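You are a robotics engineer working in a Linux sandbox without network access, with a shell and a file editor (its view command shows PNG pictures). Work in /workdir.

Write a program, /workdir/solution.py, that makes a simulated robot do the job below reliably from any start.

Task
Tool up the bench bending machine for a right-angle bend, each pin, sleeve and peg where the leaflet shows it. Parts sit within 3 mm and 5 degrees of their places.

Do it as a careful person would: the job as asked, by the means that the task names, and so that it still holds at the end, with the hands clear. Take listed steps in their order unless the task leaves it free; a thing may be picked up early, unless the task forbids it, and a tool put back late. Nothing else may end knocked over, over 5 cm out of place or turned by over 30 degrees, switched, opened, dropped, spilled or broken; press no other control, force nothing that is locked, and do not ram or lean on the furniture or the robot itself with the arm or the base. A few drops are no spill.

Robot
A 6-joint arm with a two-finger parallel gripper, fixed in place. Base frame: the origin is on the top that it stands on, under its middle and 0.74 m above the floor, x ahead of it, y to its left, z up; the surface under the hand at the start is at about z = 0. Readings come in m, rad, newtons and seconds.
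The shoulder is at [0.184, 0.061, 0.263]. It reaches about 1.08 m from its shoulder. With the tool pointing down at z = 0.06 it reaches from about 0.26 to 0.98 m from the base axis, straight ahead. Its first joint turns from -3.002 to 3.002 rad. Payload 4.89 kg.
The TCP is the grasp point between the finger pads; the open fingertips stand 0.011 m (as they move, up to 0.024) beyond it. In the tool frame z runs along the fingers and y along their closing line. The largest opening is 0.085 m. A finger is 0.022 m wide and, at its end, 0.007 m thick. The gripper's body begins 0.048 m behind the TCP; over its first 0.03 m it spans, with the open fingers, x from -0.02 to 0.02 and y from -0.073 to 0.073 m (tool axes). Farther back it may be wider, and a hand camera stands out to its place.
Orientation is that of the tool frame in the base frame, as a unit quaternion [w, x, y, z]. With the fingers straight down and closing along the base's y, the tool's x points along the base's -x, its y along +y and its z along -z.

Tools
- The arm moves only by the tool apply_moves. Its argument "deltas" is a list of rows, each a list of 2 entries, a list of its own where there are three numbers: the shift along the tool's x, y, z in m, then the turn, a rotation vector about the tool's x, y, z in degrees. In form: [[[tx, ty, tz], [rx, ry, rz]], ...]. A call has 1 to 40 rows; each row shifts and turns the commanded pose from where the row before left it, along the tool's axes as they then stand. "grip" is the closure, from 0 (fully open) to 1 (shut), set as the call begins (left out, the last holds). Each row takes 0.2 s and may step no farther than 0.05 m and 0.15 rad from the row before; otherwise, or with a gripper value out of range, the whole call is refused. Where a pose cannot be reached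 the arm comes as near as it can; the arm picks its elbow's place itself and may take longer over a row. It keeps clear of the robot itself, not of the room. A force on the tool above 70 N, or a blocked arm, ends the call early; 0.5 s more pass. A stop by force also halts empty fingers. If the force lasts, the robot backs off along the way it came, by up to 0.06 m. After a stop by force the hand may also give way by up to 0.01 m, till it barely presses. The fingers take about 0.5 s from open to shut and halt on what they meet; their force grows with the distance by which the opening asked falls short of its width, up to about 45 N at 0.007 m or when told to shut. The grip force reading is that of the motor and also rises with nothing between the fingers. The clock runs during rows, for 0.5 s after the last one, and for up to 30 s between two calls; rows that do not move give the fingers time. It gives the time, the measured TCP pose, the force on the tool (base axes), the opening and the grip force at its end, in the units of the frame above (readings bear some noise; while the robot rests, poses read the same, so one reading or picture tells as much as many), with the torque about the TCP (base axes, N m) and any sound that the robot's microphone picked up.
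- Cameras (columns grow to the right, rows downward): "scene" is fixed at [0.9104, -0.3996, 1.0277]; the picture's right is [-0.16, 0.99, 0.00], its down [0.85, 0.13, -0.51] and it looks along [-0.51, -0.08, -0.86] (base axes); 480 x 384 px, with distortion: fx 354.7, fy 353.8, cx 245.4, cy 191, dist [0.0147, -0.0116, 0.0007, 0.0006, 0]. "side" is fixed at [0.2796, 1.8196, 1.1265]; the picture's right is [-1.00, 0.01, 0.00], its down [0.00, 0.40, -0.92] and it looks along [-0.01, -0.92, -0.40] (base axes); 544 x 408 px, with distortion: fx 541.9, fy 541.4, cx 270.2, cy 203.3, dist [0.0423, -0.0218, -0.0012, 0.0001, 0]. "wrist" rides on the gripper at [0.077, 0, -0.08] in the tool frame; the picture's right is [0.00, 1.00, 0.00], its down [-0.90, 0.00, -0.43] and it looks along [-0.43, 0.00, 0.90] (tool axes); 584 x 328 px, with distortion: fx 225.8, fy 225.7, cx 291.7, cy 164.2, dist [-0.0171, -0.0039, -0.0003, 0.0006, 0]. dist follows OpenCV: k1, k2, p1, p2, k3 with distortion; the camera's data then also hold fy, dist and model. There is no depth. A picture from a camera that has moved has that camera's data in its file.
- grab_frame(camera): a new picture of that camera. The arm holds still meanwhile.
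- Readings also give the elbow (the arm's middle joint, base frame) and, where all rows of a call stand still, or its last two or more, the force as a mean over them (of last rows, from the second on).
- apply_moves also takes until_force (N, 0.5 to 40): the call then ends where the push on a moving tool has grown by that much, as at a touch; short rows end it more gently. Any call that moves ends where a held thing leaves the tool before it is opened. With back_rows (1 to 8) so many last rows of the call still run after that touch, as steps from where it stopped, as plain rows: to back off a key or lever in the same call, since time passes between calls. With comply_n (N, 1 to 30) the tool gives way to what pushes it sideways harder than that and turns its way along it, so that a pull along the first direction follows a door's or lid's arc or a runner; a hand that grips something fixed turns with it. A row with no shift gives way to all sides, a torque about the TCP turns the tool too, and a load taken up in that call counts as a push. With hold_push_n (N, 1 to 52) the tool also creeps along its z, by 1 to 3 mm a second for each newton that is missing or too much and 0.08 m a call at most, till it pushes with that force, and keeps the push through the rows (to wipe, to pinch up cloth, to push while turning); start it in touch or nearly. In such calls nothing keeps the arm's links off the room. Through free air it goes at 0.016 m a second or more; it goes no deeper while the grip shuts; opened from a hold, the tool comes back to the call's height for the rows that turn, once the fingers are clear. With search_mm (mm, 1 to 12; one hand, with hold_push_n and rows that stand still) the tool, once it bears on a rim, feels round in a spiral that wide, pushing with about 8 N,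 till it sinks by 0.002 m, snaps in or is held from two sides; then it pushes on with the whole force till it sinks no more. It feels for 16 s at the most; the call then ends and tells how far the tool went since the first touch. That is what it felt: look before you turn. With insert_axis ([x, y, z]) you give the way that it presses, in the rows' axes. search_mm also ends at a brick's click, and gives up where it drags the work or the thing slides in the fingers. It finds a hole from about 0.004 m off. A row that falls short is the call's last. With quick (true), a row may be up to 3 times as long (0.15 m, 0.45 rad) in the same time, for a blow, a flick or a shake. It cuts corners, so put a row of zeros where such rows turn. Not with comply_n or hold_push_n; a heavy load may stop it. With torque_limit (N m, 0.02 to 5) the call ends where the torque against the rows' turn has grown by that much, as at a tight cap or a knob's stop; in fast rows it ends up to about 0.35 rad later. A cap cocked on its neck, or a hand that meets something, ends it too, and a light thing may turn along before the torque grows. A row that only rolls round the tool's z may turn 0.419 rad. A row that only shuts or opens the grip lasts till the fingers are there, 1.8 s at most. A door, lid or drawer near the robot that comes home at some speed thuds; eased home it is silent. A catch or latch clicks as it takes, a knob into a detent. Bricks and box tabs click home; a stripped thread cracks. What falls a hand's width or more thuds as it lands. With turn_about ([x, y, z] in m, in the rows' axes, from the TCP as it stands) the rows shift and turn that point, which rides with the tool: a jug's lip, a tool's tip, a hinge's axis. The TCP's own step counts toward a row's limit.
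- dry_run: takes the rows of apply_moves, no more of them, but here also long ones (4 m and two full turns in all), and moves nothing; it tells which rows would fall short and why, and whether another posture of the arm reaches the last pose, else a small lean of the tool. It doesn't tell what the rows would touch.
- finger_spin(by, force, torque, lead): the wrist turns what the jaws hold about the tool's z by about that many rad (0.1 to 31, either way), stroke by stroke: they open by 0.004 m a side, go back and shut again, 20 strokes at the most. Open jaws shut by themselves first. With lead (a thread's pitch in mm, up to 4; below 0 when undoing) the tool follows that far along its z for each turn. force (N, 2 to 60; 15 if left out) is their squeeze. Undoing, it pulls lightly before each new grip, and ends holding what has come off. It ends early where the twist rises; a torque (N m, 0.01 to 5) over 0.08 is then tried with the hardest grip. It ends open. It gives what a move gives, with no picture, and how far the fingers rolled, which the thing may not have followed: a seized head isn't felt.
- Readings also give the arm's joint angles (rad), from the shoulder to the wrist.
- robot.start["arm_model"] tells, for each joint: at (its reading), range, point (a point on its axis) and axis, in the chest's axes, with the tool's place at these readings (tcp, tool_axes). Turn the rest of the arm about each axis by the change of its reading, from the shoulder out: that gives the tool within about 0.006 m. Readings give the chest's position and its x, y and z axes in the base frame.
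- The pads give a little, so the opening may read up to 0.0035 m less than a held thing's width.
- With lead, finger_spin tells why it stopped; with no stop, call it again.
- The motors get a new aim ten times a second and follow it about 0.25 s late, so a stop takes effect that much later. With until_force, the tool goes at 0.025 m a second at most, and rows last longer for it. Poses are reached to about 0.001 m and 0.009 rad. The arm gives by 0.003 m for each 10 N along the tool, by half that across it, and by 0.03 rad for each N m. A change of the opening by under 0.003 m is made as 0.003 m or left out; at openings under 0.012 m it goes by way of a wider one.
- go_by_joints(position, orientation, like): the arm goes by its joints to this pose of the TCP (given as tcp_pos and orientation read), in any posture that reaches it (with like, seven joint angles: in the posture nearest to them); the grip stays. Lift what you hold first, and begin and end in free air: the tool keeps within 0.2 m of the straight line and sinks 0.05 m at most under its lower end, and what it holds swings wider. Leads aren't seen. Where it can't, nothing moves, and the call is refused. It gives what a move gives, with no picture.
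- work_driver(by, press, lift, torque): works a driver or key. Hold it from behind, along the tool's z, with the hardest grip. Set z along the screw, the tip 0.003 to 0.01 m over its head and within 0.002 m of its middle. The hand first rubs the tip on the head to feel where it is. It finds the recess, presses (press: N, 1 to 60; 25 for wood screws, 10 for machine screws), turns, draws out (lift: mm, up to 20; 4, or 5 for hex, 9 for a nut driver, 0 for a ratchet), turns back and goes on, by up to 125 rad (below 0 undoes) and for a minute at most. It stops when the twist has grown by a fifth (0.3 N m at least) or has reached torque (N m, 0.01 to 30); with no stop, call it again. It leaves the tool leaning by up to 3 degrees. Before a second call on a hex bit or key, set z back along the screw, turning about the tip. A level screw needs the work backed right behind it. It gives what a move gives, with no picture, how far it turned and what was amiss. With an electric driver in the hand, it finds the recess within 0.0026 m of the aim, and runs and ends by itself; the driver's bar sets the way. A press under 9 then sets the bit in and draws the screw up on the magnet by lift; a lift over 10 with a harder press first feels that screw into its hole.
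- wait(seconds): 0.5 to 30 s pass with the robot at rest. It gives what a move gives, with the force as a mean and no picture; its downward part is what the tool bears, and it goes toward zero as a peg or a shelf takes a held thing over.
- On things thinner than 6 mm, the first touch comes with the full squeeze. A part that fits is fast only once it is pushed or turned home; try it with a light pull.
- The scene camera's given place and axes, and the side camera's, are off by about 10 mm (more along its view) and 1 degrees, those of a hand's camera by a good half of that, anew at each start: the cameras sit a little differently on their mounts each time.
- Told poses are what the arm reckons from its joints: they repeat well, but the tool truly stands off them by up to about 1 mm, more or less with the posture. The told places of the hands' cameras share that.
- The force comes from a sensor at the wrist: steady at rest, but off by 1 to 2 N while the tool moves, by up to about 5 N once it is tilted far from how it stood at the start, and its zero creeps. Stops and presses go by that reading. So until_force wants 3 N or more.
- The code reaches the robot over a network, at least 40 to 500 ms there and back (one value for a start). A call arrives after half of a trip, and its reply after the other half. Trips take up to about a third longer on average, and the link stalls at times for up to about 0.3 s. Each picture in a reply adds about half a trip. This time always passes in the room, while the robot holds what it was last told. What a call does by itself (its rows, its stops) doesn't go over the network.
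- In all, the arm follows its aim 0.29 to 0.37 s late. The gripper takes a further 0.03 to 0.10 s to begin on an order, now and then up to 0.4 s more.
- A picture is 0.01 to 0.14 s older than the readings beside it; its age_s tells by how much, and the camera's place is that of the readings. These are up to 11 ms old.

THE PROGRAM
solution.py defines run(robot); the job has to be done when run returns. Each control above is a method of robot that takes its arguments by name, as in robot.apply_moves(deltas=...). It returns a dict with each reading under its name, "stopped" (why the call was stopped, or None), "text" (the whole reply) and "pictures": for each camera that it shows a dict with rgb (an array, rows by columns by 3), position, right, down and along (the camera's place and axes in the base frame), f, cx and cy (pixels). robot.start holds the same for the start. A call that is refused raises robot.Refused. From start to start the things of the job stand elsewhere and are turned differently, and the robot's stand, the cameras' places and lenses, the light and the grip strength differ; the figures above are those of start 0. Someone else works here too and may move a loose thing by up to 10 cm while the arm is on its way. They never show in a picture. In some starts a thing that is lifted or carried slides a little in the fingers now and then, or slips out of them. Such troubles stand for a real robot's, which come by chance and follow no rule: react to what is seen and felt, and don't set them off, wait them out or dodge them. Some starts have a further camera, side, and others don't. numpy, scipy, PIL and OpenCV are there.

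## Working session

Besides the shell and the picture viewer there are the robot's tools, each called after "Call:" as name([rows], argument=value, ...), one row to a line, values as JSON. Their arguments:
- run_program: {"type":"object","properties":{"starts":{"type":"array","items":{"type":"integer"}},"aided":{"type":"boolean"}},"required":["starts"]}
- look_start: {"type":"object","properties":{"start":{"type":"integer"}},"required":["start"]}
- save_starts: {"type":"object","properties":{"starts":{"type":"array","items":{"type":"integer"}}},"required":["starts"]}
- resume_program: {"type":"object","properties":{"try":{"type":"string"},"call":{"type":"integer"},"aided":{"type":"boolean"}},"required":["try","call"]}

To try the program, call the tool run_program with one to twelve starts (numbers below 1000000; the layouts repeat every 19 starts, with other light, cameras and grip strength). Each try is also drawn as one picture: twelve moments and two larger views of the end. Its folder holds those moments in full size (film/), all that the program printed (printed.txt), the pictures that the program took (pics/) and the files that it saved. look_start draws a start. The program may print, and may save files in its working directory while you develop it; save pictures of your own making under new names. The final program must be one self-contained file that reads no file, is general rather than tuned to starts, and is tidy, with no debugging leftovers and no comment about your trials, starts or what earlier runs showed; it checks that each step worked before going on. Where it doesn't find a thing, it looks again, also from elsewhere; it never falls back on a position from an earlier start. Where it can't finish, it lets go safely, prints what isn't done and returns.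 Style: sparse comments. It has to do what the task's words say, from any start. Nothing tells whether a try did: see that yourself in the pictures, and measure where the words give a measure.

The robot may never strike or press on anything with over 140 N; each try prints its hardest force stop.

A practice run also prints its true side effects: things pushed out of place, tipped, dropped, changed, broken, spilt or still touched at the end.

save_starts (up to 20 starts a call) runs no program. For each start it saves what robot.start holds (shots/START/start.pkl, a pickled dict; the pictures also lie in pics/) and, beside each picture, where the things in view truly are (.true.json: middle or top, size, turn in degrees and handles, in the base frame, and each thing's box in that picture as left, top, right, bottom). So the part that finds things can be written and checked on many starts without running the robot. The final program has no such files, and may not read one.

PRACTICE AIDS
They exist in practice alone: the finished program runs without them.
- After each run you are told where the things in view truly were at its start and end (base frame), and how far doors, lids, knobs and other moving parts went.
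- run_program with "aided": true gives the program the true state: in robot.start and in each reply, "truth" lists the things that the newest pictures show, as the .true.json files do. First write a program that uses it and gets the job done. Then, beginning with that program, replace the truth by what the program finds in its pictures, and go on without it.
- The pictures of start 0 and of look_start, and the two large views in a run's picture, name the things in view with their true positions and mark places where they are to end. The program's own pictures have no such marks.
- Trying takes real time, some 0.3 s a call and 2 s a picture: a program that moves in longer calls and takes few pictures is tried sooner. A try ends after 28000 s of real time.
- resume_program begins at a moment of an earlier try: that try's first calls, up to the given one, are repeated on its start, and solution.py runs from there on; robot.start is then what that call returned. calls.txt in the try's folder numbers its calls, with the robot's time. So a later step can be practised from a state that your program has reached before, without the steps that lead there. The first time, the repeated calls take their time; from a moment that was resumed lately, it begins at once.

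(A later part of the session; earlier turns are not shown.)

View /workdir/tmp/a.png

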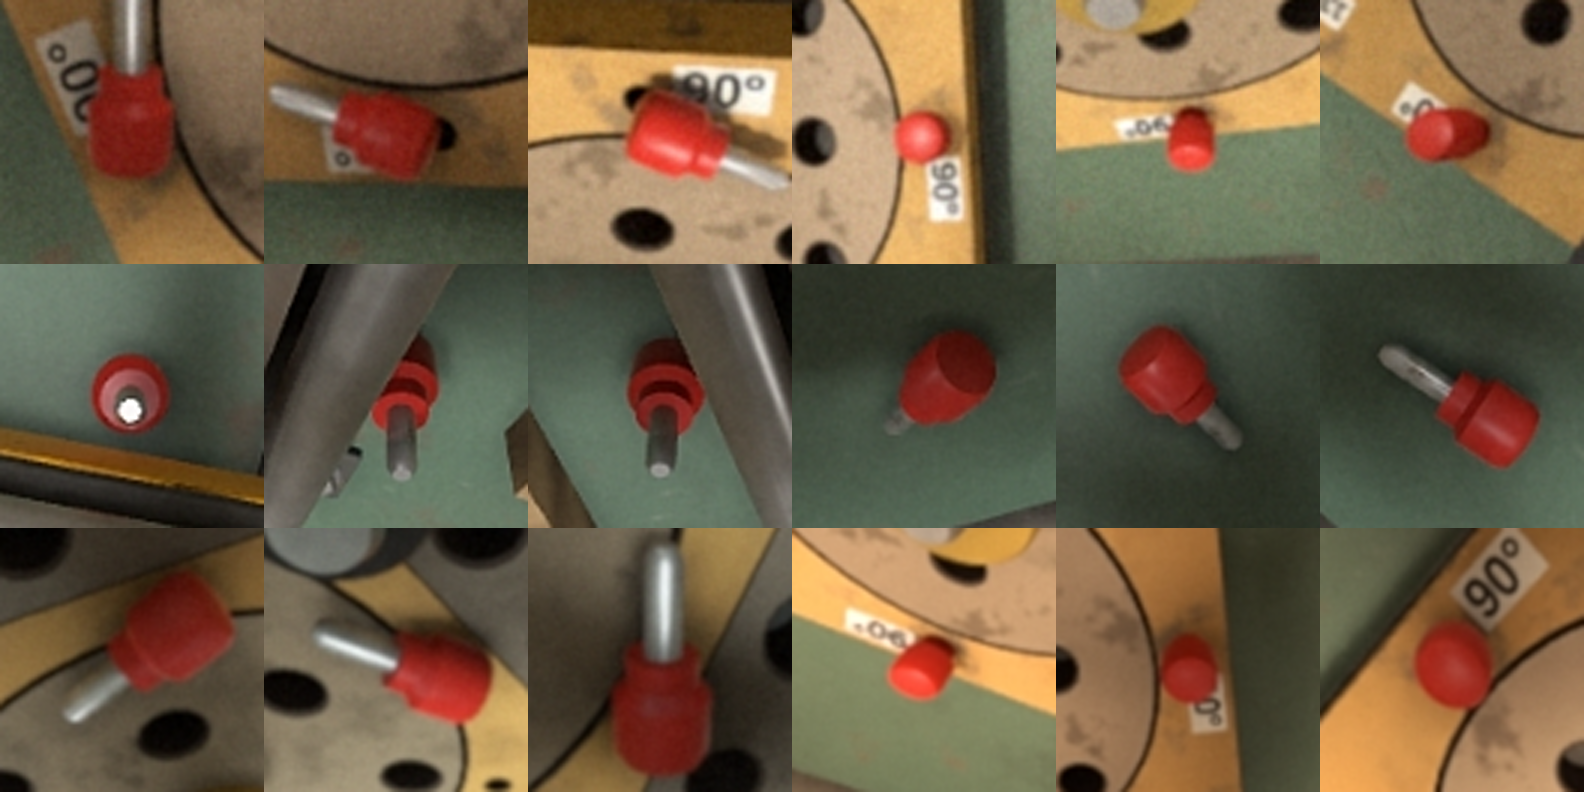

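```bash
cd /workdir && wc -l src/*.py && cat src/00_head.py src/10_arm.py src/20_world.py
```

```text
   80 src/00_head.py
  138 src/10_arm.py
  192 src/20_world.py
  248 src/25_grasp.py
  192 src/30_camera.py
  293 src/40_parts.py
   96 src/50_robot.py
  524 src/60_job.py
 1763 total
"""Tool up the bench bending machine for a 90 degree bend, as its leaflet shows."""
import copy
import heapq
import itertools
from collections import namedtuple
from functools import cached_property

import cv2
import numpy as np
from scipy.ndimage import map_coordinates
from scipy.optimize import least_squares
from scipy.spatial.transform import Rotation

# The machine, in its own frame: origin under the turntable, y towards the angle labels.
TOP = 0.072
HOLE_DEPTH = 0.030
HOLES = np.array(
    [(x, y, 0.0117) for x in (-0.058, 0, 0.058) for y in (-0.058, 0, 0.058)]
    + [(x, y, 0.0117) for x in (-0.138, 0.138) for y in (0.074, 0.030, -0.014, -0.058, -0.102)]
    + [(0.114 * np.cos(a), 0.114 * np.sin(a), 0.005) for a in np.radians([45, 90, 135])])

UP = np.array([0.0, 0.0, 1.0])
DOWN = np.diag([-1.0, 1.0, -1.0])
X, Y, Z = 0, 1, 2


class Trouble(Exception):
    """A step did not work out."""


def norm(v):
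    return np.sqrt(np.einsum('...i,...i', v, v))


def unit(v):
    v = np.asarray(v, float)
    return v / norm(v)[..., None]


def rot(axis, angle):
    angle = np.asarray(angle, float)
    i, j = (axis + 1) % 3, (axis + 2) % 3
    m = np.zeros(angle.shape + (3, 3))
    m[..., axis, axis] = 1
    m[..., i, i] = m[..., j, j] = np.cos(angle)
    m[..., j, i] = np.sin(angle)
    m[..., i, j] = -np.sin(angle)
    return m


def apply(m, v):
    return np.einsum('...ij,...j->...i', m, v)


def turn(rotvec):
    return cv2.Rodrigues(np.asarray(rotvec, float))[0]


def turn_between(a, b):
    return Rotation.from_matrix(a.T @ b).as_rotvec()


def tool_axes(yaw, lean=0.0, roll=0.0):
    """Fingers down and closing level; a positive lean raises the camera's side."""
    return rot(Z, yaw) @ DOWN @ rot(Y, -np.asarray(lean)) @ rot(X, roll)


class Frame:
    """A place and heading on the bench."""

    def __init__(self, x, y, yaw):
        self.origin, self.yaw, self.axes = np.array([x, y, 0.0]), yaw, rot(Z, yaw)

    def world(self, points):
        return np.asarray(points, float) @ self.axes.T + self.origin

    def local(self, points):
        return (np.asarray(points, float) - self.origin) @ self.axes


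# ---------------------------------------------------------------- the arm's geometry

AXIS = np.array([0.06, 0.0, 0.263])
UPPER, FORE, SIDE, WRIST, HAND = 0.425, 0.392, 0.134, 0.100, 0.242
LOW = np.array([-2.92, -1.6, 0.35, -1.1, -2.8, -2.98])
HIGH = np.array([2.92, 1.9, 2.74, 4.7, 2.8, 2.98])
MAST = np.array([-0.0709, -0.1679])
OPEN = 0.085


def planar(u, v, h):
    return np.stack(np.broadcast_arrays(u, v, h), -1)


def joints_of(q):
    """Elbow, wrist and the wrist link's direction, in the arm's own plane."""
    pitch = q[..., 1] + q[..., 2]
    elbow = UPPER * planar(np.sin(q[..., 1]), 0, np.cos(q[..., 1]))
    wrist = elbow + FORE * planar(np.sin(pitch), 0, np.cos(pitch))
    return elbow, wrist, pitch - q[..., 3]


def forward(q):
    _, wrist, phi = joints_of(q)
    swing = rot(Z, q[..., 0])
    axes = swing @ rot(Y, phi) @ rot(X, np.pi / 2 - q[..., 4]) @ rot(Z, -q[..., 5]) @ DOWN
    centre = wrist + planar(WRIST * np.cos(phi), SIDE, -WRIST * np.sin(phi))
    return AXIS + apply(swing, centre) + HAND * axes[..., 2], axes


def inverse(p, axes, flip=False):
    """Elbow-up joint angles; NaN where the pose is out of range."""
    w = p - HAND * axes[..., 2] - AXIS
    with np.errstate(invalid='ignore'):
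        reach = np.sqrt(w[..., 0] ** 2 + w[..., 1] ** 2 - SIDE ** 2)
        q1 = np.arctan2(w[..., 1], w[..., 0]) - np.arctan2(SIDE, reach)
        m = rot(Z, -q1) @ axes @ DOWN
        bend = np.arcsin(np.clip(-m[..., 1, 2], -1, 1))
        phi = np.arctan2(m[..., 0, 2], m[..., 2, 2])
        bend, phi = np.where(flip, np.pi - bend, bend), np.where(flip, phi + np.pi, phi)
        n = rot(X, -bend) @ rot(Y, -phi) @ m
        u, h = reach - WRIST * np.cos(phi), w[..., 2] + WRIST * np.sin(phi)
        q3 = np.arccos((u * u + h * h - UPPER ** 2 - FORE ** 2) / (2 * UPPER * FORE))
        q2 = np.arctan2(u, h) - np.arctan2(FORE * np.sin(q3), UPPER + FORE * np.cos(q3))
        q4 = (q2 + q3 - phi + 1.34) % (2 * np.pi) - 1.34
        q = np.stack([q1, q2, q3, q4, np.pi / 2 - bend, -np.arctan2(n[..., 1, 0], n[..., 0, 0])], -1)
        good = np.all((q >= LOW) & (q <= HIGH), -1) & (np.abs(np.sin(q[..., 4])) > 0.25)
    return np.where(good[..., None], q, np.nan)


def tip_reach(opening):
    return 0.0105 + 0.0571 * (np.sqrt(1 - ((opening / 2 - 0.005) / 0.0571) ** 2) - 0.754)


def hand_balls(opening):
    """Balls (x, y, z, r) that cover the gripper and its camera, in the tool frame."""
    e, h = tip_reach(opening), opening / 2
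    side = [(x, h + 0.004, e - 0.004, 0.004) for x in (-0.007, 0, 0.007)]
    side += [(x, h + 0.005, e - 0.012, 0.005) for x in (-0.006, 0.006)]
    side += [(x, h + y, e - 0.001, 0.001) for x in (-0.01, 0.01) for y in (0.001, 0.006)]
    for y, z, r in [(h + 0.007, e - 0.022, 0.007), (h + 0.008, e - 0.033, 0.008), (h + 0.017, e - 0.052, 0.014),
                    (h / 2 + 0.038, e / 2 - 0.068, 0.015), (0.057, -0.085, 0.016), (h / 2 + 0.008, -0.058, 0.014)]:
        side += [(-0.005, y, z, r), (0.005, y, z, r)]
    side += [(0, 0.02, -0.075, 0.026), (-0.042, 0.008, -0.092, 0.018), (-0.042, 0.008, -0.113, 0.018)]
    middle = [(0, 0, z, 0.041) for z in np.arange(-0.11, -0.27, -0.03)]
    middle += [(0.085, 0, -0.1, 0.028), (0.055, 0, -0.115, 0.016)]
    return np.array(side + [(x, -y, z, r) for x, y, z, r in side] + middle)


def string_of(a, b, count):
    return a[..., None, :] + (b - a)[..., None, :] * np.linspace(0, 1, count)[:, None]


ARM_RADII = np.repeat([0.052, 0.06, 0.042, 0.044, 0.044], [8, 3, 11, 4, 4])


def arm_balls(q):
    """Centres of the balls that cover upper arm, elbow, forearm and the two wrist links."""
    elbow, wrist, phi = joints_of(q)
    v, link = np.array([0, 1.0, 0]), planar(np.cos(phi), 0, -np.sin(phi))
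    balls = np.concatenate([
        string_of(0 * elbow + 0.138 * v, elbow + 0.138 * v, 8),
        string_of(elbow + 0.02 * v, elbow + 0.147 * v, 3),
        string_of(elbow + 0.007 * v, wrist + 0.007 * v, 11),
        string_of(wrist - 0.013 * v, wrist + SIDE * v, 4),
        string_of(wrist + SIDE * v - 0.01 * link, wrist + SIDE * v + 0.11 * link, 4)], -2)
    return apply(rot(Z, q[..., :1]), balls) + AXIS


def body_balls(q):
    """Centres and radii of balls over all of the robot that can stand in a camera's way."""
    fixed = [string_of(np.r_[MAST, 0.11], np.r_[MAST, 1.0], 30), string_of(AXIS - 0.16 * UP, AXIS + 0.02 * UP, 5),
             AXIS + rot(Z, q[0])[:, 1] * [[0.08], [0.15]]]
    return np.vstack([arm_balls(q)] + fixed), np.r_[ARM_RADII, np.repeat([0.032, 0.072, 0.065], [30, 5, 2])]


def box_gap(points, low, high):
    d = np.maximum(np.asarray(low) - points, points - np.asarray(high))
    return norm(np.maximum(d, 0)) + np.minimum(d.max(-1), 0)


def rod_gap(points, a, b):
    along, off = b - a, points - a
    t = np.clip(np.einsum('...i,...i', off, along) / (norm(along) ** 2 + 1e-12), 0, 1)
    return norm(off - t[..., None] * along)


def plate_gap(points):
    slab = box_gap(points, (-0.125, -0.216, 0.057), (0.151, 0.132, 0.103))
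    return np.minimum(slab, np.maximum(norm(points[..., :2]) - 0.125, points[..., 2] - 0.06))


def mast_gap(q):
    """How far the two long links stay from the camera mast, seen from above."""
    elbow, wrist, _ = joints_of(q)
    mast = apply(rot(Z, -q[..., 0]), np.r_[MAST, 0] - AXIS * [1, 1, 0])
    e, f = elbow[..., 0], (wrist - elbow)[..., 0] / FORE
    gaps = [rod_gap(mast, planar(0 * e, 0.138, 0), planar(e, 0.138, 0)) - 0.0279,
            rod_gap(mast, planar(e + 0.03 * f, 0.007, 0), planar(e + 0.36 * f, 0.007, 0)) - 0.0256]
    for s, v, r in [(0, 0.155, 0.08), (-0.0171, 0.0522, 0.0781), (0.0528, 0.035, 0.0755),
                    (0.3269, 0.0293, 0.0779), (0.4035, 0.0055, 0.0402)]:
        gaps.append(norm(mast - planar(e + s * f, v, 0)) - r)
    return np.min(gaps, 0) - 0.03


def self_gap(q, arm, hand, radii):
    """Clearance, beyond what the controller insists on, between the robot's own parts."""
    points, r = np.concatenate([arm[:, 22:], hand], 1), np.r_[ARM_RADII[22:], radii]
    v = rot(Z, q[:, :1])[..., 1]
    column = rod_gap(points, AXIS - 0.16 * UP, AXIS + 0.02 * UP) - 0.082
    shoulder = rod_gap(points, AXIS + 0.038 * v, AXIS + 0.158 * v) - 0.082
    upper = rod_gap(points, arm[:, :1], arm[:, 7:8]) - 0.068
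    mast = norm(points[..., :2] - MAST) - 0.055
    near = (np.min([column, shoulder, upper, mast], 0) - r).min(1)
    fore = (rod_gap(hand, arm[:, 11:12], arm[:, 21:22]) - 0.055 - radii).min(1)
    return np.min([near, fore, mast_gap(q) - 0.005], 0)


# ---------------------------------------------------------------- the bench and what is on it

# A kind of part: a stack of cylinders (from, to, radius) along its axis, its bore, the rounding of its edges.
# Its tint is told against the bench's, as logs of red over green, blue over green and brightness.
Kind = namedtuple('Kind', 'name stack bore fillet tint')
Tint = namedtuple('Tint', 'middle spread glare')
PIN = Kind('pin', ((-0.039, 0.039, 0.0098),), 0, 0.002, Tint((0.15, 0.08, 0), (0.055, 0.09, 0.7), 0.7))
STOP = Kind('stop sleeve', ((-0.019, 0.019, 0.019),), 0.0115, 0.001, Tint((0.17, 0.12, -0.65), (0.05, 0.06, 0.3), 0))
ROLLER = Kind('bright roller', ((-0.015, 0.015, 0.019),), 0.0115, 0.001, Tint((0.15, 0.13, 0.3), (0.05, 0.07, 0.35), 0.7))
FORMER = Kind('large former', ((-0.015, 0.015, 0.029),), 0.0115, 0.001, Tint((0.29, -0.38, 0.2), (0.07, 0.11, 0.7), 0.6))
PEG = Kind('angle peg', ((-0.024, -0.002, 0.004), (-0.002, 0.005, 0.008), (0.005, 0.024, 0.011)), 0, 0.005,
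           Tint((1.1, 0.07, 0), (0.3, 0.15, 0.9), 0))

# One quarter of the machine: top, roller, base and foot.
MACHINE_BOXES = [((-1, -1, 0), (0.161, 0.131, TOP)), ((-1, -1, 0), (0.188, 0.119, TOP)),
                 ((-1, -1, 0), (0.188, 0.135, 0.044)), ((0.1, 0.084, 0), (0.213, 0.114, 0.016))]
BENCH = ((-0.62, -0.39), (0.6, 0.3))
HOLDER = ((-0.052, -0.054, 0), (0.052, 0.054, 0.028))
LEAFLET = (0.21, 0.193, 0.265)
SAG = 0.02  # room under a carried part, in case it slides in the fingers


class Part:
    def __init__(self, kind, centre, axis=UP, span=None):
        self.kind, self.centre, self.axis = kind, np.array(centre, float), unit(axis)
        self.half, self.radius = kind.stack[-1][1:]
        self.span = span or 2 * self.radius

    def gap(self, points):
        off = points - self.centre
        along = off @ self.axis
        across = np.sqrt(np.maximum(norm(off) ** 2 - along ** 2, 0))
        gaps = []
        for low, high, radius in self.kind.stack:
            a, b = np.maximum(low - along, along - high), across - radius
            gaps.append(np.hypot(np.maximum(a, 0), np.maximum(b, 0)) + np.minimum(np.maximum(a, b), 0))
        return np.min(gaps, 0)

    def balls(self):
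        """Small balls just inside the outline."""
        u = unit(np.cross(self.axis, np.eye(3)[np.argmin(np.abs(self.axis))]))
        angles = np.linspace(0, 2 * np.pi, 12 if self.kind.bore else 4, endpoint=False)[:, None]
        ring, r = np.cos(angles) * u + np.sin(angles) * np.cross(self.axis, u), 0.004
        rings = [self.centre + s * self.axis + (radius - r) * ring for low, high, radius in self.kind.stack
                 for s in np.linspace(low + r, high - r, 2 + int((high - low) / 0.02))]
        return np.c_[np.vstack(rings), np.full(len(rings) * len(ring), r)]

    def upright(self):
        return abs(self.axis[2]) > 0.985

    def moved(self, p, axes):
        return Part(self.kind, axes @ self.centre + p, axes @ self.axis)

    def seen_from(self, p, axes):
        return self.moved(-axes.T @ p, axes.T)

    def clamped(self, span):
        """The part, given in the tool frame, once the closing pads have lined it up."""
        return Part(self.kind, self.centre * [1, 0, 1], self.axis * ([0, 1, 0] if abs(self.axis[1]) > 0.7 else [1, 0, 1]), span)


class World:
    def __init__(self, machine):
        self.machine, self.holder, self.leaflet = machine, None, None
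        self.parts, self.leaflet_margin = [], 0.009
        self.ceiling = LEAFLET[2]  # until the bench is surveyed, everything below counts as taken

    def without(self, part):
        other = copy.copy(self)
        other.parts = [each for each in self.parts if each is not part]
        return other

    def including(self, part):
        other = self.without(part)
        other.parts.append(part)
        return other

    def machine_gap(self, points):
        local = np.abs(self.machine.local(points))
        return np.min([box_gap(local, *box) for box in MACHINE_BOXES], 0)

    def holder_gap(self, points):
        return box_gap(self.holder.local(points), *HOLDER) if self.holder else 1

    def leaflet_gap(self, points):
        x, y, z = np.moveaxis(self.leaflet.local(points), -1, 0)
        outside = np.stack([np.abs(x) - LEAFLET[0], np.maximum(0.5 * z - 0.866 * y, y - LEAFLET[1]), z - LEAFLET[2]], -1)
        return np.maximum(norm(np.maximum(outside, 0)) * (outside.max(-1) > 0), outside.max(-1)) - self.leaflet_margin

    def gap(self, points, skip=None, floor=0):
        """Distance from points to the nearest thing that must not be touched."""
        local = self.machine.local(points)
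        gaps = np.min([points[..., 2] - floor, 0.38 - local[..., 1], local[..., 0] + 0.64], 0)
        things = [(self.machine.origin, 0.25, self.machine_gap), (np.zeros(3), 0.29, lambda at: plate_gap(at) - 0.003)]
        things += [(part.centre, 0.04, part.gap) for part in self.parts if part is not skip]
        if self.holder:
            things.append((self.holder.origin, 0.08, self.holder_gap))
        if self.leaflet:
            things.append((self.leaflet.world([0, 0.1, 0.1]), 0.29, self.leaflet_gap))
        for centre, size, gap in things:
            near = norm(points - centre) < size + 0.1
            if near.any():
                gaps[near] = np.minimum(gaps[near], gap(points[near]))
        return gaps

    def march(self, origins, rays):
        """How far each ray runs before it meets something."""
        depth, going = np.zeros(len(rays)), np.arange(len(rays))
        origins = np.broadcast_to(origins, rays.shape)
        for _ in range(45):
            gaps = self.gap(origins[going] + rays[going] * depth[going, None]) + 0.0005
            depth[going] += np.clip(gaps * 1.1, -0.01, 0.1)
            going = going[(np.abs(gaps) > 0.0004) & (depth[going] < 0.9)]
        return depth

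    def height(self, spots):
        """Height of the top of whatever stands at the spots; the robot's plate only overhangs them."""
        flat = spots.reshape(-1, 3) * [1, 1, 0]
        start = np.where(plate_gap(flat + 0.08 * UP) < 0.005, 0.05, 0.15)
        return (start + 0.0005 - self.march(flat + start[:, None] * UP, 0 * flat - UP)).reshape(spots.shape[:-1])

    def clearance(self, q, opening, held=None, skip=None):
        """For each posture, the hand's clearance; the arm is given more room."""
        q = np.atleast_2d(q)
        out, good = np.full(len(q), -1.0), ~np.isnan(q[:, 0])
        q = q[good]
        if not len(q):
            return out
        p, axes = forward(q)
        balls = hand_balls(opening)
        count = len(balls)
        if held:
            balls = np.vstack([balls, held.balls()])
        arm, hand = arm_balls(q), np.einsum('nij,kj->nki', axes, balls[:, :3]) + p[:, None]
        hand[:, count:, 2] -= SAG
        gaps = np.minimum((self.gap(hand, skip, self.ceiling) - balls[:, 3]).min(1, initial=1),
                          (self.gap(arm[:, 11:], None, self.ceiling) - ARM_RADII[11:] - 0.01).min(1, initial=1))
        own = self_gap(q, arm, hand[:, :count], balls[:count, 3])
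        out[good] = np.where(own < 0, np.minimum(gaps, own), gaps)
        return out


def between(a, b, step=0.02):
    """Postures on the straight way from a to b."""
    count = int(np.abs((b - a) * [1, 1, 0.8, 0.5, 0.4, 0.2]).sum() * 0.6 / step) + 2
    return np.linspace(a, b, count)


def find_path(start, goal, free, rng):
    """Postures joined by free straight ways: two random trees, then shortcuts."""
    def clear(a, b):
        return free(between(a, b)).all()

    if clear(start, goal):
        return [start, goal]
    trees = [[(start, None)], [(goal, None)]]
    low, high = np.minimum(start, goal), np.maximum(start, goal)
    for attempt in range(600):
        spread = min(0.25 + attempt / 150, 1.2)
        aim = np.clip(rng.uniform(low - spread, high + spread), LOW, HIGH)
        ends = []
        for tree in trees[::1 - 2 * (attempt % 2)]:
            nearest = int(np.argmin(norm((np.array([node for node, _ in tree]) - aim) * [1, 1, 1, 0.6, 0.6, 0.3])))
            way = between(tree[nearest][0], aim)
            reached = np.argmin(np.r_[free(way), False])
            whole = reached == len(way)
            if not whole and reached < 4:
                break
            aim = way[-1 if whole else reached - 2]
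            tree.append((aim, nearest))
            ends.append(whole)
        if len(ends) == 2 and ends[1]:
            break
    else:
        return None
    halves = []
    for tree in trees:
        half, index = [], len(tree) - 1
        while index is not None:
            node, index = tree[index]
            half.append(node)
        halves.append(half)
    path = halves[0][::-1] + halves[1][1:]
    for _ in range(40):
        i, j = sorted(rng.choice(len(path) - 1, 2, replace=False)) if len(path) > 2 else (0, 0)
        a, b = (path[k] + rng.choice([0, rng.random(), 1]) * (path[k + 1] - path[k]) for k in (i, j))
        if i < j and clear(a, b):
            path = path[:i + 1] + [a, b] + path[j + 1:]
            path = [node for k, node in enumerate(path) if k == 0 or norm(node - path[k - 1]) > 1e-9]
    return path
```

```bash
cd /workdir && cat src/25_grasp.py src/30_camera.py
```

```text
# ---------------------------------------------------------------- grasps

# way: tool poses from free air to the grasp or place; entry: the posture at its beginning.
Grasp = namedtuple('Grasp', 'cost way entry width held')
Place = namedtuple('Place', 'cost way entry width short')
PAD_WIDTH, PAD_LENGTH = 0.022, 0.0375
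HEADROOM = 0.09
TIP_ROOM = 0.009 * UP  # heights are well known, so fingertips may come close to what lies under them


def purchase(held):
    """Length of the line along which the pads bear on a part, given in the tool frame."""
    low, high, radius = held.kind.stack[-1]
    line = held.centre + np.arange(low + 0.001, high - 0.0009, 0.001)[:, None] * held.axis
    behind = tip_reach(2 * radius) - line[:, 2]
    return 0.001 * np.sum((np.abs(line[:, 0]) < PAD_WIDTH / 2) & (behind > 0) & (behind < PAD_LENGTH))


def lowest(p, axes, opening, held=None):
    balls = np.vstack([hand_balls(opening)] + ([held.balls()] if held else []))
    return p[..., 2] + (axes[..., 2, :] @ balls[:, :3].T - balls[:, 3]).min(-1)


def way_clearance(world, ways, axes, flip, opening, skip=None):
    """Least clearance along each of the polylines, which the tool follows without turning."""
    line = np.concatenate([string_of(ways[:, k], ways[:, k + 1], int(norm(ways[:, k] - ways[:, k + 1]).max(initial=0) / 0.012) + 2)
                           for k in range(ways.shape[1] - 1)], 1)
    q = inverse(line, np.broadcast_to(axes[:, None], line.shape + (3,)), np.reshape(flip, (-1, 1)))
    smooth = np.abs(np.diff(q, axis=1)).max((1, 2)) < 0.3
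    room = np.full(len(ways), -1.0)
    room[smooth] = world.clearance(q[smooth].reshape(-1, 6), opening, skip=skip).reshape(-1, line.shape[1]).min(1)
    return room


def comes_free(world, part, shifts):
    """Whether the part, shifted from shifts[:, 1] on to shifts[:, 0], runs into nothing."""
    balls = part.balls()
    gaps = (world.gap(string_of(shifts[:, 1], shifts[:, 0], 12)[:, :, None] + balls[:, :3], part) - balls[:, 3]).min(-1)
    return gaps.min(1) > np.minimum(gaps[:, 0] - 0.0005, 0.001)


def strain(q):
    """Cost of awkward postures."""
    near_limit = 0.15 * np.maximum(np.abs(q[..., 5]) - 2, 0) + 0.5 * np.maximum(0.6 - np.abs(np.sin(q[..., 4])), 0)
    return near_limit + 0.3 * np.maximum(0.9 - q[..., 2], 0) + 0.5 * (q[..., 4] < 0)


def shortfall(clearance):
    return 1.5 * np.clip(1 - clearance / 0.012, 0, 1) ** 2


def holds(part, axes):
    """A few distinct ways for the part to lie between the pads: (cost, part in the tool frame)."""
    low, high, radius = part.kind.stack[-1]
    axis = axes.T @ part.axis
    across, hand = np.cross(axis, [0, 1, 0]), hand_balls(2 * radius)
    hand = hand[hand[:, 2] < -0.04]
    ranked = []
    for along, off in itertools.product(np.arange(high + 0.018, max(low, high - 0.05) - 0.012, -0.003), np.arange(-0.018, 0.019, 0.002)):
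        held = Part(part.kind, [0, 0, 0.007] - along * axis - off * across, axis)
        bearing = purchase(held)
        if bearing > 0.0085:
            cost = 2.5 * max(1 - bearing / min(high - low - 0.001, 0.03), 0) ** 2 + 25 * abs(off) + 2 * (high - along)
            ranked.append((cost, along, off, held))
    floor, chosen = lowest(np.zeros(3), axes, 2 * radius), []
    for cost, along, off, held in sorted(ranked, key=lambda hold: hold[0]):
        if (floor + (part.centre - axes @ held.centre)[2] > 0.002 and len(chosen) < 8
                and all(norm(held.centre - other.centre) > 0.0045 for _, other in chosen)
                and (held.gap(hand[:, :3]) - hand[:, 3]).min() > 0.004):
            chosen.append((cost, held))
    return chosen


def grasps(world, part, price, lift):
    """Yields ways to take a part, best first; price is that of the part's axis in the tool frame."""
    if part.upright():
        headings = [np.radians(np.arange(0, 360, 7.5))]
    else:
        headings = np.arctan2(part.axis[1], part.axis[0]) + np.array([[0], [np.pi]])
    options = []
    for yaws, lean in itertools.product(headings, np.radians(np.arange(-60, 68, 7.5))):
        axes = tool_axes(yaws[0], lean)
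        extra = price(axes.T @ part.axis) + 0.5 * abs(lean)
        if np.isfinite(extra):
            options += [(cost + extra, yaw, lean, flip, held)
                        for cost, held in holds(part, axes) for yaw in yaws for flip in (False, True)]
    if not options:
        return
    cost, yaw, lean, flip, held = map(np.array, zip(*options))
    axes, shut = tool_axes(yaw, lean), 2 * part.radius
    p = part.centre - apply(axes, np.array([h.centre for h in held]))
    cost = cost + strain(inverse(p, axes, flip))
    order, found = np.argsort(cost)[:np.isfinite(cost).sum()], []
    while len(order) or found:
        if found and (not len(order) or found[0].cost < cost[order[0]]):
            yield found.pop(0)
            continue
        chunk, order = order[:120], order[120:]
        chunk = chunk[world.clearance(inverse(p[chunk], axes[chunk], flip[chunk]), shut, skip=part) > 0.001]
        for spare, extra in ((0.024, 0), (0.012, 0.25)):
            width = min(shut + spare, OPEN)
            k = chunk[world.clearance(inverse(p[chunk], axes[chunk], flip[chunk]), width, skip=part) > 0.0015]
            for penalty, share, slant in ((0, 1, 0), (0.05, 1, 1), (0.1, 1, 0.5), (0.4, 0.5, 0), (0.45, 0.5, 1), (0.5, 0.5, 0.5)):
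                raised, back = p[k] + lift * UP, unit((1 - slant) * UP - slant * axes[k, :, 2])
                rise = share * np.maximum(HEADROOM - lowest(raised, axes[k], width), 0.04) / np.maximum(back[:, 2], 0.6)
                ways = np.stack([raised + back * rise[:, None], raised, p[k]], 1)
                good = (way_clearance(world, ways, axes[k], flip[k], width, part) > 0.0015) & comes_free(world, part, ways - p[k, None])
                ways, done, k = ways[good], k[good], k[~good]
                tight = shortfall(way_clearance(world, ways[:, ::2] + TIP_ROOM, axes[done], flip[done], width, part))
                found += [Grasp(cost[i] + extra + penalty + more, [(point, axes[i]) for point in way],
                                inverse(way[0], axes[i], flip[i]), width, held[i]) for i, way, more in zip(done, ways, tight)]
        found.sort(key=lambda grasp: grasp.cost)


def pinches(world, part, rng):
    """Yields grasps for a part in a tight place: any bit of it, by its sides or its ends, roomiest first."""
    grips = [(2 * radius, (low + high) / 2, (high - low) / 2 - 0.003, 0) for low, high, radius in part.kind.stack]
    grips += [(2 * part.half, 0, part.kind.stack[0][2] - 0.003, 1)] * int(abs(part.axis[2]) < 0.4)
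    world = world.including(part)
    world.leaflet_margin = 0.002
    heading, found = np.arctan2(part.axis[1], part.axis[0]), []
    for (shut, middle, extent, endwise), spare, side, flip in itertools.product(grips, (0.007, 0.016), (0, np.pi), (False, True)):
        width, x = min(shut + spare, OPEN), rng.uniform(-1, 1, (400, 8))
        for spread in (0.3, 0.2, 0.15, 0.1, 0.05, 0):
            skew, lean, roll, along, around, forth, aside, deep = x.T
            axes = tool_axes(heading + side + endwise * np.pi / 2 + skew * (1.6 if part.upright() else 0.3), 1.45 * lean, 0.3 * roll)
            spoke = np.cos(2 * around)[:, None] * rot(Z, heading)[:, 1] + np.sin(2 * around)[:, None] * UP if endwise else part.axis
            on_pad = planar(0.009 * forth, aside * (spare / 2 - 0.002), tip_reach(shut) - 0.0075 - 0.0045 * deep)
            p = part.centre + (middle + extent * along)[:, None] * spoke - apply(axes, on_pad)
            q = inverse(p, axes, flip)
            room = np.minimum(world.clearance(q, width), world.clearance(q, shut, skip=part))
            cost = np.nan_to_num(0.3 * strain(q)) + 0.2 * (roll ** 2 + skew ** 2 - deep) - 500 * np.minimum(room, 0.003)
            x = np.clip(np.repeat(x[np.argsort(cost)[:10]], 10, 0) + rng.normal(0, spread, (100, 8)), -1, 1)
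            found += [(cost[k], p[k], axes[k], flip, width, shut) for k in np.argsort(cost)[:1] if room[k] > 0.0008]
    for cost, p, axes, flip, width, shut in sorted(found, key=lambda pinch: pinch[0]):
        pulls = p + 0.001 * UP - unit(axes[:, 2] * [1, 1, 0]) * [[0], [0.03], [0.06], [0.09]]
        ways = np.array([(pulled + length * back, pulled, p)
                         for length in (0.09, 0.05) for pulled in pulls for back in unit(string_of(-axes[:, 2], UP, 3))])
        ways = ways[comes_free(world, part, ways - p) & comes_free(world, part, ways[:, 1:] - p - 0.001 * UP * [[1], [0]])]
        for way in ways[way_clearance(world, ways, np.tile(axes, (len(ways), 1, 1)), flip, width) > 0.0005][:1]:
            yield Grasp(cost, [(point, axes) for point in way], inverse(way[0], axes, flip), width, part.seen_from(p, axes).clamped(shut))


def places(world, held, goal, depth, near):
    """Ways to set a held part down as goal, turned any way about the vertical; best first."""
    across = unit(np.cross(held.axis, [1, 0, 0] if abs(held.axis[1]) > 0.7 else [0, 1, 0]))
    own = np.c_[across, np.cross(held.axis, across), held.axis]
    spins = rot(Z, np.radians(np.arange(0, 360, 10)))
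    if goal.upright():
        axes = spins @ np.diag([1, 1, 1] if goal.axis[2] > 0 else [1, -1, -1]) @ own.T
    else:
        axes = np.vstack([spins @ rot(Y, np.pi / 2) @ rot(Z, spin) for spin in (0, np.pi)]) @ own.T
    shut, flip = held.span, near[4] < 0
    width = min(shut + 0.014, OPEN)
    p = goal.centre - axes @ held.centre
    short = np.maximum((TOP if depth else 0) + 0.0015 - lowest(p, axes, shut), 0)
    ways = p[:, None] + planar(depth + 0.04, depth + 0.008, short)[..., None] * UP
    room = np.minimum(way_clearance(world, ways[:, ::2], axes, flip, width), world.clearance(inverse(ways[:, 2], axes, flip), shut))
    entries = inverse(ways[:, 0], axes, flip)
    cost = strain(entries) + 0.1 * norm(entries - near) + 150 * short
    cost += shortfall(world.clearance(inverse(ways[:, 2] + TIP_ROOM, axes, flip), width))
    return [Place(cost[k], [(point, axes[k]) for point in ways[k]], entries[k], width, short[k])
            for k in np.argsort(cost) if room[k] > 0.0003 and short[k] < 0.006]


def plan_transfer(world, part, goal, depth):
    """Yields pairs of grasp and place that bring a part to its goal."""
    def price(axis):
        lean = np.arctan2(axis[0], -axis[2])
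        if goal.axis[2] < -0.7:
            lean = np.arctan2(-axis[0], axis[2])
        elif goal.axis[2] < 0.7:
            lean = -abs(abs(lean) - np.pi / 2)
        return 0.4 * abs(lean) + 0.5 * lean ** 2 if -0.95 < lean < 1.2 else np.inf

    rest = world.without(part)
    foot = part.centre - part.half * part.axis * np.sign(part.axis[2])
    lift = 0.006 + np.clip(rest.height(foot) - foot[2], 0, 0.05) * (abs(part.axis[2]) > 0.9)
    twins = [Part(part.kind, part.centre, end * part.axis) for end in ((1,) if part.kind is PEG else (1, -1))]
    streams = [grasps(rest.including(twin), twin, price, lift) for twin in twins]
    known, pairs = {}, []
    for grasp in heapq.merge(*streams, key=lambda grasp: grasp.cost):
        while pairs and pairs[0][0] < grasp.cost + 0.3:
            yield pairs.pop(0)
        key = id(grasp.held), grasp.entry[4] < 0
        if known.get(key, True):
            known[key] = options = places(rest, grasp.held, goal, depth, grasp.entry)
            pairs += [(grasp.cost + place.cost, grasp, place) for place in options[:1]]
            pairs.sort(key=lambda pair: pair[0])
    yield from pairs


def free_spots(world, part):
    """Places on the bench with room all round, nearest and roomiest first."""
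    (x0, y0), (x1, y1) = BENCH
    spots = world.machine.world(planar(np.arange(x0 + 0.1, x1 - 0.1, 0.02), np.arange(y0 + 0.13, y1, 0.02)[:, None], 0.012).reshape(-1, 3))
    worth = np.minimum(world.gap(spots, part, -1), 0.1) - 0.08 * norm(spots - part.centre)
    worth -= 0.2 * np.maximum(abs(norm(spots - AXIS) - 0.62) - 0.1, 0)
    for _ in range(4):
        best = spots[np.argmax(worth)]
        yield best * [1, 1, 0]
        worth[norm(spots - best) < 0.07] = -1


def stances(part):
    """Ways to park a part on the bench: its axis and the height of its middle."""
    standing, lying, inverted = (UP, part.half), ((1, 0, 0), part.radius), (-UP, part.half)
    return [lying, inverted] if part.kind is PEG else [standing, lying]


def plan_steps(world, part, goal, depth, rng):
    """Yields (goal, grasp, place) for the next transfer: straight to the goal, or first to a free spot."""
    def detours(grasp, stop):
        tried = []
        for place in places(rest, grasp.held, stop, 0, grasp.entry):
            left = grasp.held.moved(place.way[-1][0] - place.short * UP, place.way[-1][1])
            if all(left.axis @ other < 0.4 for other in tried):
                tried.append(left.axis)
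                onward = next(plan_transfer(rest.including(left), left, goal, depth), (np.inf,))[0]
                if onward < 2.1 or left.axis[2] < -0.7:
                    yield left, grasp, place
                elif np.isfinite(onward):
                    fallback.append((onward + 2, left, grasp, place))

    def second_best():
        fallback.sort(key=lambda step: step[0])
        while fallback:
            yield fallback.pop(0)[1:]

    rest, fallback = world.without(part), []
    for cost, grasp, place in itertools.islice(plan_transfer(world, part, goal, depth), 6):
        if cost < 3.5:
            yield goal, grasp, place
        else:
            fallback.append((cost, goal, grasp, place))
    stops = [Part(part.kind, spot + height * UP, axis) for axis, height in stances(part)
             if axis[2] > -0.7 or part.axis[2] < -0.7 for spot in free_spots(world, part)]
    for stop in stops:
        for _, grasp, _ in itertools.islice(plan_transfer(world, part, stop, 0), 1):
            yield from detours(grasp, stop)
    yield from second_best()
    for grasp in itertools.islice(pinches(world, part, rng), 4):
        for stop in stops:
            if stop.upright() == part.upright():
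                yield from itertools.islice(detours(grasp, stop), 1)
        yield from second_best()


# ---------------------------------------------------------------- pictures

CAMERA_PLACE = np.array([0.077, 0.0, -0.08])
CAMERA_AXES = np.array([[0, 1, 0], unit([-0.903, 0, -0.43]), unit([-0.43, 0, 0.903])]).T


class View:
    """A picture and where it was taken from; mount is the correction to the told place."""

    def __init__(self, picture):
        self.rgb = np.asarray(picture['rgb'])
        self.size = np.array(self.rgb.shape[1::-1])
        u, _, v = np.linalg.svd(np.array([picture['right'], picture['down'], picture['along']], float).T)
        self.told = np.array(picture['position'], float), u @ v
        self.focal = np.array([picture['f'], picture.get('fy', picture['f'])])
        self.middle = np.array([picture['cx'], picture['cy']])
        self.dist = np.array(picture.get('dist', np.zeros(5)), float)
        self.usable = np.ones(self.rgb.shape[:2], np.uint8)
        self.mount(np.zeros(6))

    @cached_property
    def tints(self):
        red, green, blue = cv2.split(np.log(cv2.GaussianBlur(self.rgb.astype(np.float32), (0, 0), 0.7) + 10))
        return cv2.merge([red - green, blue - green, (red + green + blue) / 3])

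    @cached_property
    def edges(self):
        """Doubled direction of the edges, whatever their contrast: a broad field and a sharp one."""
        gx, gy = (cv2.Sobel(self.tints, cv2.CV_32F, k, 1 - k) for k in (1, 0))
        noise = np.maximum(np.median(np.hypot(gx, gy)[::3, ::3], (0, 1)), 0.02) * np.float32([1, 1, 1.3])
        gx, gy = gx / noise, gy / noise
        tensor = cv2.merge([(gx * gx - gy * gy).sum(2), (2 * gx * gy).sum(2), (gx * gx + gy * gy).sum(2)])
        broad = cv2.GaussianBlur(tensor, (0, 0), 1)
        ridge = cv2.dilate(tensor[..., 2], np.ones((3, 3))) + cv2.blur(tensor[..., 2], (7, 7)) / 4
        return broad[..., :2] / (broad[..., 2:] + 12), tensor[..., :2] / (ridge[..., None] + 20)

    def mount(self, correction):
        (p, axes), self.correction = self.told, correction
        self.p, self.axes = p + axes @ correction[:3], axes @ turn(correction[3:])

    def lens(self, local):
        """Pixels of points given in the camera's axes."""
        x, y = np.moveaxis(local[..., :2] / np.maximum(local[..., 2:], 1e-4), -1, 0)
        k1, k2, p1, p2, k3 = self.dist
        r2 = np.minimum(x * x + y * y, 2.5)
        gain = 1 + r2 * (k1 + r2 * (k2 + r2 * k3))
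        bent = np.stack([x * gain + 2 * p1 * x * y + p2 * (r2 + 2 * x * x),
                         y * gain + 2 * p2 * x * y + p1 * (r2 + 2 * y * y)], -1)
        return bent * self.focal + self.middle

    def project(self, points):
        return self.lens((np.asarray(points, float) - self.p) @ self.axes)

    def shows(self, pixels):
        u, v = np.moveaxis(np.clip(np.rint(pixels), 0, self.size - 1).astype(int), -1, 0)
        return (self.usable[v, u] > 0) & np.all((pixels > 1) & (pixels < self.size - 2), -1)

    def mask_hand(self, opening):
        balls = hand_balls(opening)
        local = ((balls[:, :3] - CAMERA_PLACE) @ CAMERA_AXES - self.correction[:3]) @ turn(self.correction[3:])
        rim = unit(np.array(list(itertools.product((-1, 0.01, 1), repeat=3))))
        self.usable[:] = 1
        for side, (low, high) in itertools.product((1, -1), ((-0.025, 1), (-0.045, -0.005), (-0.08, -0.025))):
            pick = (balls[:, 1] * side > 0) & (balls[:, 2] > low) & (balls[:, 2] < high)
            outline = self.lens(local[pick, None] + rim * (balls[pick, 3] + 0.002)[:, None, None])
            cv2.fillConvexPoly(self.usable, cv2.convexHull(np.int32(np.clip(outline, -2e3, 2e3)).reshape(-1, 2)), 0)

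    def mask_arm(self, q):
        centres, radii = body_balls(q)
        local = (centres - self.p) @ self.axes
        ahead = local[:, 2] > np.maximum(radii, 0.5 * norm(local))
        for pixel, size in zip(self.lens(local[ahead]), (radii * norm(local) / local[:, 2] ** 2)[ahead] * self.focal[0]):
            cv2.circle(self.usable, np.int32(pixel).tolist(), int(size), 0, -1)

    def rays(self, size):
        u, v = np.meshgrid(*[(np.arange(n) + 0.5) * full / n - 0.5 for n, full in zip(size, self.size)])
        flat = cv2.undistortPoints((np.dstack([u, v]).reshape(-1, 1, 2) - self.middle) / self.focal, np.eye(3), self.dist)
        return unit(planar(flat[:, 0, 0], flat[:, 0, 1], 1)) @ self.axes.T

    def sample(self, image, points):
        return pick_pixels(image, self.project(points))


def pick_pixels(image, pixels):
    """The image's values between its pixels; zero outside of it."""
    flat = pixels.reshape(-1, 2).astype(np.float32)
    padded = np.concatenate([flat, np.zeros((1000 - len(flat) % 1000, 2), np.float32)]).reshape(-1, 1000, 2)
    values = cv2.remap(image, padded, None, cv2.INTER_LINEAR)
    return values.reshape(-1, *image.shape[2:])[:len(flat)].reshape(pixels.shape[:-1] + image.shape[2:])


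def grid(centre, span, step, z):
    ticks = np.arange(-span, span + step / 2, step)
    return planar(centre[0] + ticks, centre[1] + ticks[:, None], z)


def machine_drawing(step):
    x, y = np.meshgrid(np.arange(-0.16, 0.1601, 0.001), np.arange(-0.13, 0.1301, 0.001))
    image = np.full(x.shape + (3,), (205, 160, 90), np.float32)
    image[np.abs(x) > 0.117] = 125, 110, 98
    image[np.hypot(x, y) < 0.1015] = 30, 25, 20
    image[np.hypot(x, y) < 0.0995] = 165, 145, 122
    for hx, hy, radius in HOLES:
        image[np.hypot(x - hx, y - hy) < radius] = 35, 33, 32
    for lx, ly in ((-0.098, 0.102), (0.024, 0.119), (0.098, 0.102)):
        image[(np.abs(x - lx) < 0.014) & (np.abs(y - ly) < 0.007)] = 215, 210, 205
    return cv2.resize(image, (round(0.32 / step), round(0.26 / step)), interpolation=cv2.INTER_AREA)


def warmth_and_detail(image):
    image = image.astype(np.float32) + 8
    light = np.log(image.sum(2))
    return (cv2.GaussianBlur((image[..., 0] - image[..., 2]) / image.sum(2), (0, 0), 0.7),
            cv2.GaussianBlur(light, (0, 0), 0.7) - cv2.GaussianBlur(light, (0, 0), 3.5))


def match_machine(view, centre, span, step, yaws):
    """Best match of the machine's top in a picture: (score, frame)."""
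    points = grid(centre, span, step, TOP)
    n = len(points)
    flat = view.sample(view.rgb, points)
    flat[~view.shows(view.project(points))] = np.median(view.rgb, (0, 1))
    grain = np.random.default_rng(0).normal(0, 0.002, (n, n)).astype(np.float32)
    pairs = list(zip(warmth_and_detail(flat), warmth_and_detail(machine_drawing(step))))
    best = (-1, None)
    for yaw in yaws:
        spin = cv2.getRotationMatrix2D((n / 2, n / 2), np.degrees(yaw), 1)
        scores = sum(cv2.matchTemplate(cv2.warpAffine(seen, spin, (n, n)) + grain, drawn, cv2.TM_CCOEFF_NORMED)
                     for seen, drawn in pairs) / 2
        _, score, _, corner = cv2.minMaxLoc(scores)
        if score > best[0]:
            middle = np.array(corner) + (np.array(pairs[0][1].shape[::-1]) - 1) / 2
            x, y = cv2.invertAffineTransform(spin) @ np.r_[middle, 1] * step + points[0, 0, :2]
            best = score, Frame(x, y, yaw)
    return best


def find_hole(view, light, centre, radius, span=0.004):
    """Middle of a dark hole in the machine's top near centre, from its rim; None if unclear."""
    angles = np.linspace(0, 2 * np.pi, 36, endpoint=False)
    spokes, rows = planar(np.cos(angles), np.sin(angles), 0), np.arange(36)
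    basis = np.c_[spokes[:, :2], np.ones(36)]
    for _ in range(3):
        steps = radius + np.linspace(-min(span, radius), span, 41)
        pixels = view.project(centre + spokes[:, None] * steps[:, None])
        if not view.shows(pixels).all():
            return None
        slope = np.gradient(map_coordinates(light, [pixels[..., 1], pixels[..., 0]], order=3, prefilter=False), axis=1)
        peak = np.clip(slope.argmax(1), 1, 39)
        a, b, c = (slope[rows, peak + k] for k in (-1, 0, 1))
        rim = steps[peak] + np.clip(0.5 * (a - c) / (a - 2 * b + c - 1e-12), -1, 1) * (steps[1] - steps[0])
        weight = np.ones(36)
        for _ in range(5):
            fit = np.linalg.lstsq(basis * weight[:, None], rim * weight, rcond=None)[0]
            miss = rim - basis @ fit
            weight = 1 / np.sqrt(1 + (miss / 0.0003) ** 2)
        centre, span = centre + [fit[0], fit[1], 0], 0.003
    if np.percentile(np.abs(miss), 85) < 0.0005 and abs(fit[2] - radius) < 0.0012:
        return centre


def sight_holes(view, machine, holes):
    """(place in the machine, pixel) for each of the holes that the picture shows clearly."""
    light = (view.rgb[..., :2].mean(2, dtype=np.float32) / 255) ** 2.2
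    local = planar(holes[:, 0], holes[:, 1], TOP)
    places = machine.world(local)
    fair = view.shows(view.project(places)) & (norm(places - view.p) < 0.55) & (unit(view.p - places)[:, 2] > 0.6)
    if fair.sum() < 4:
        return []
    angles = np.linspace(0, 2 * np.pi, 12, endpoint=False)
    rims = planar(np.cos(angles), np.sin(angles), 0) * holes[fair, 2, None, None]
    shifts = grid((0, 0), 0.018, 0.0015, 0).reshape(-1, 1, 3)
    inner, outer = (view.sample(np.sqrt(light), (places[fair, None] + k * rims).reshape(-1, 3) + shifts) for k in (0.7, 1.3))
    shift = shifts[np.argmax((outer - inner).sum(1)), 0]
    found = [(at, find_hole(view, light, place + shift, radius))
             for at, place, radius in zip(local[fair], places[fair], holes[fair, 2])]
    return [(at, view.project(centre)) for at, centre in found if centre is not None]


def calibrate(sightings, machine, mount):
    """The machine's place and the hand camera's mount that explain the holes seen."""
    def misses(x):
        frame, out = Frame(*x[6:9]), [x[:3] / 0.03, x[3:6] / 0.06, x[9:] / 0.002]
        for view, holes, pixels in sightings:
            view.mount(x[:6])
            out.append((view.project(frame.world(holes) + x[9] * UP) - pixels).ravel())
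        return np.concatenate(out)

    fit = least_squares(misses, np.r_[mount, machine.origin[:2], machine.yaw, 0], x_scale=0.001, loss='soft_l1', f_scale=0.3)
    return Frame(*fit.x[6:9]), fit.x[:6]
```

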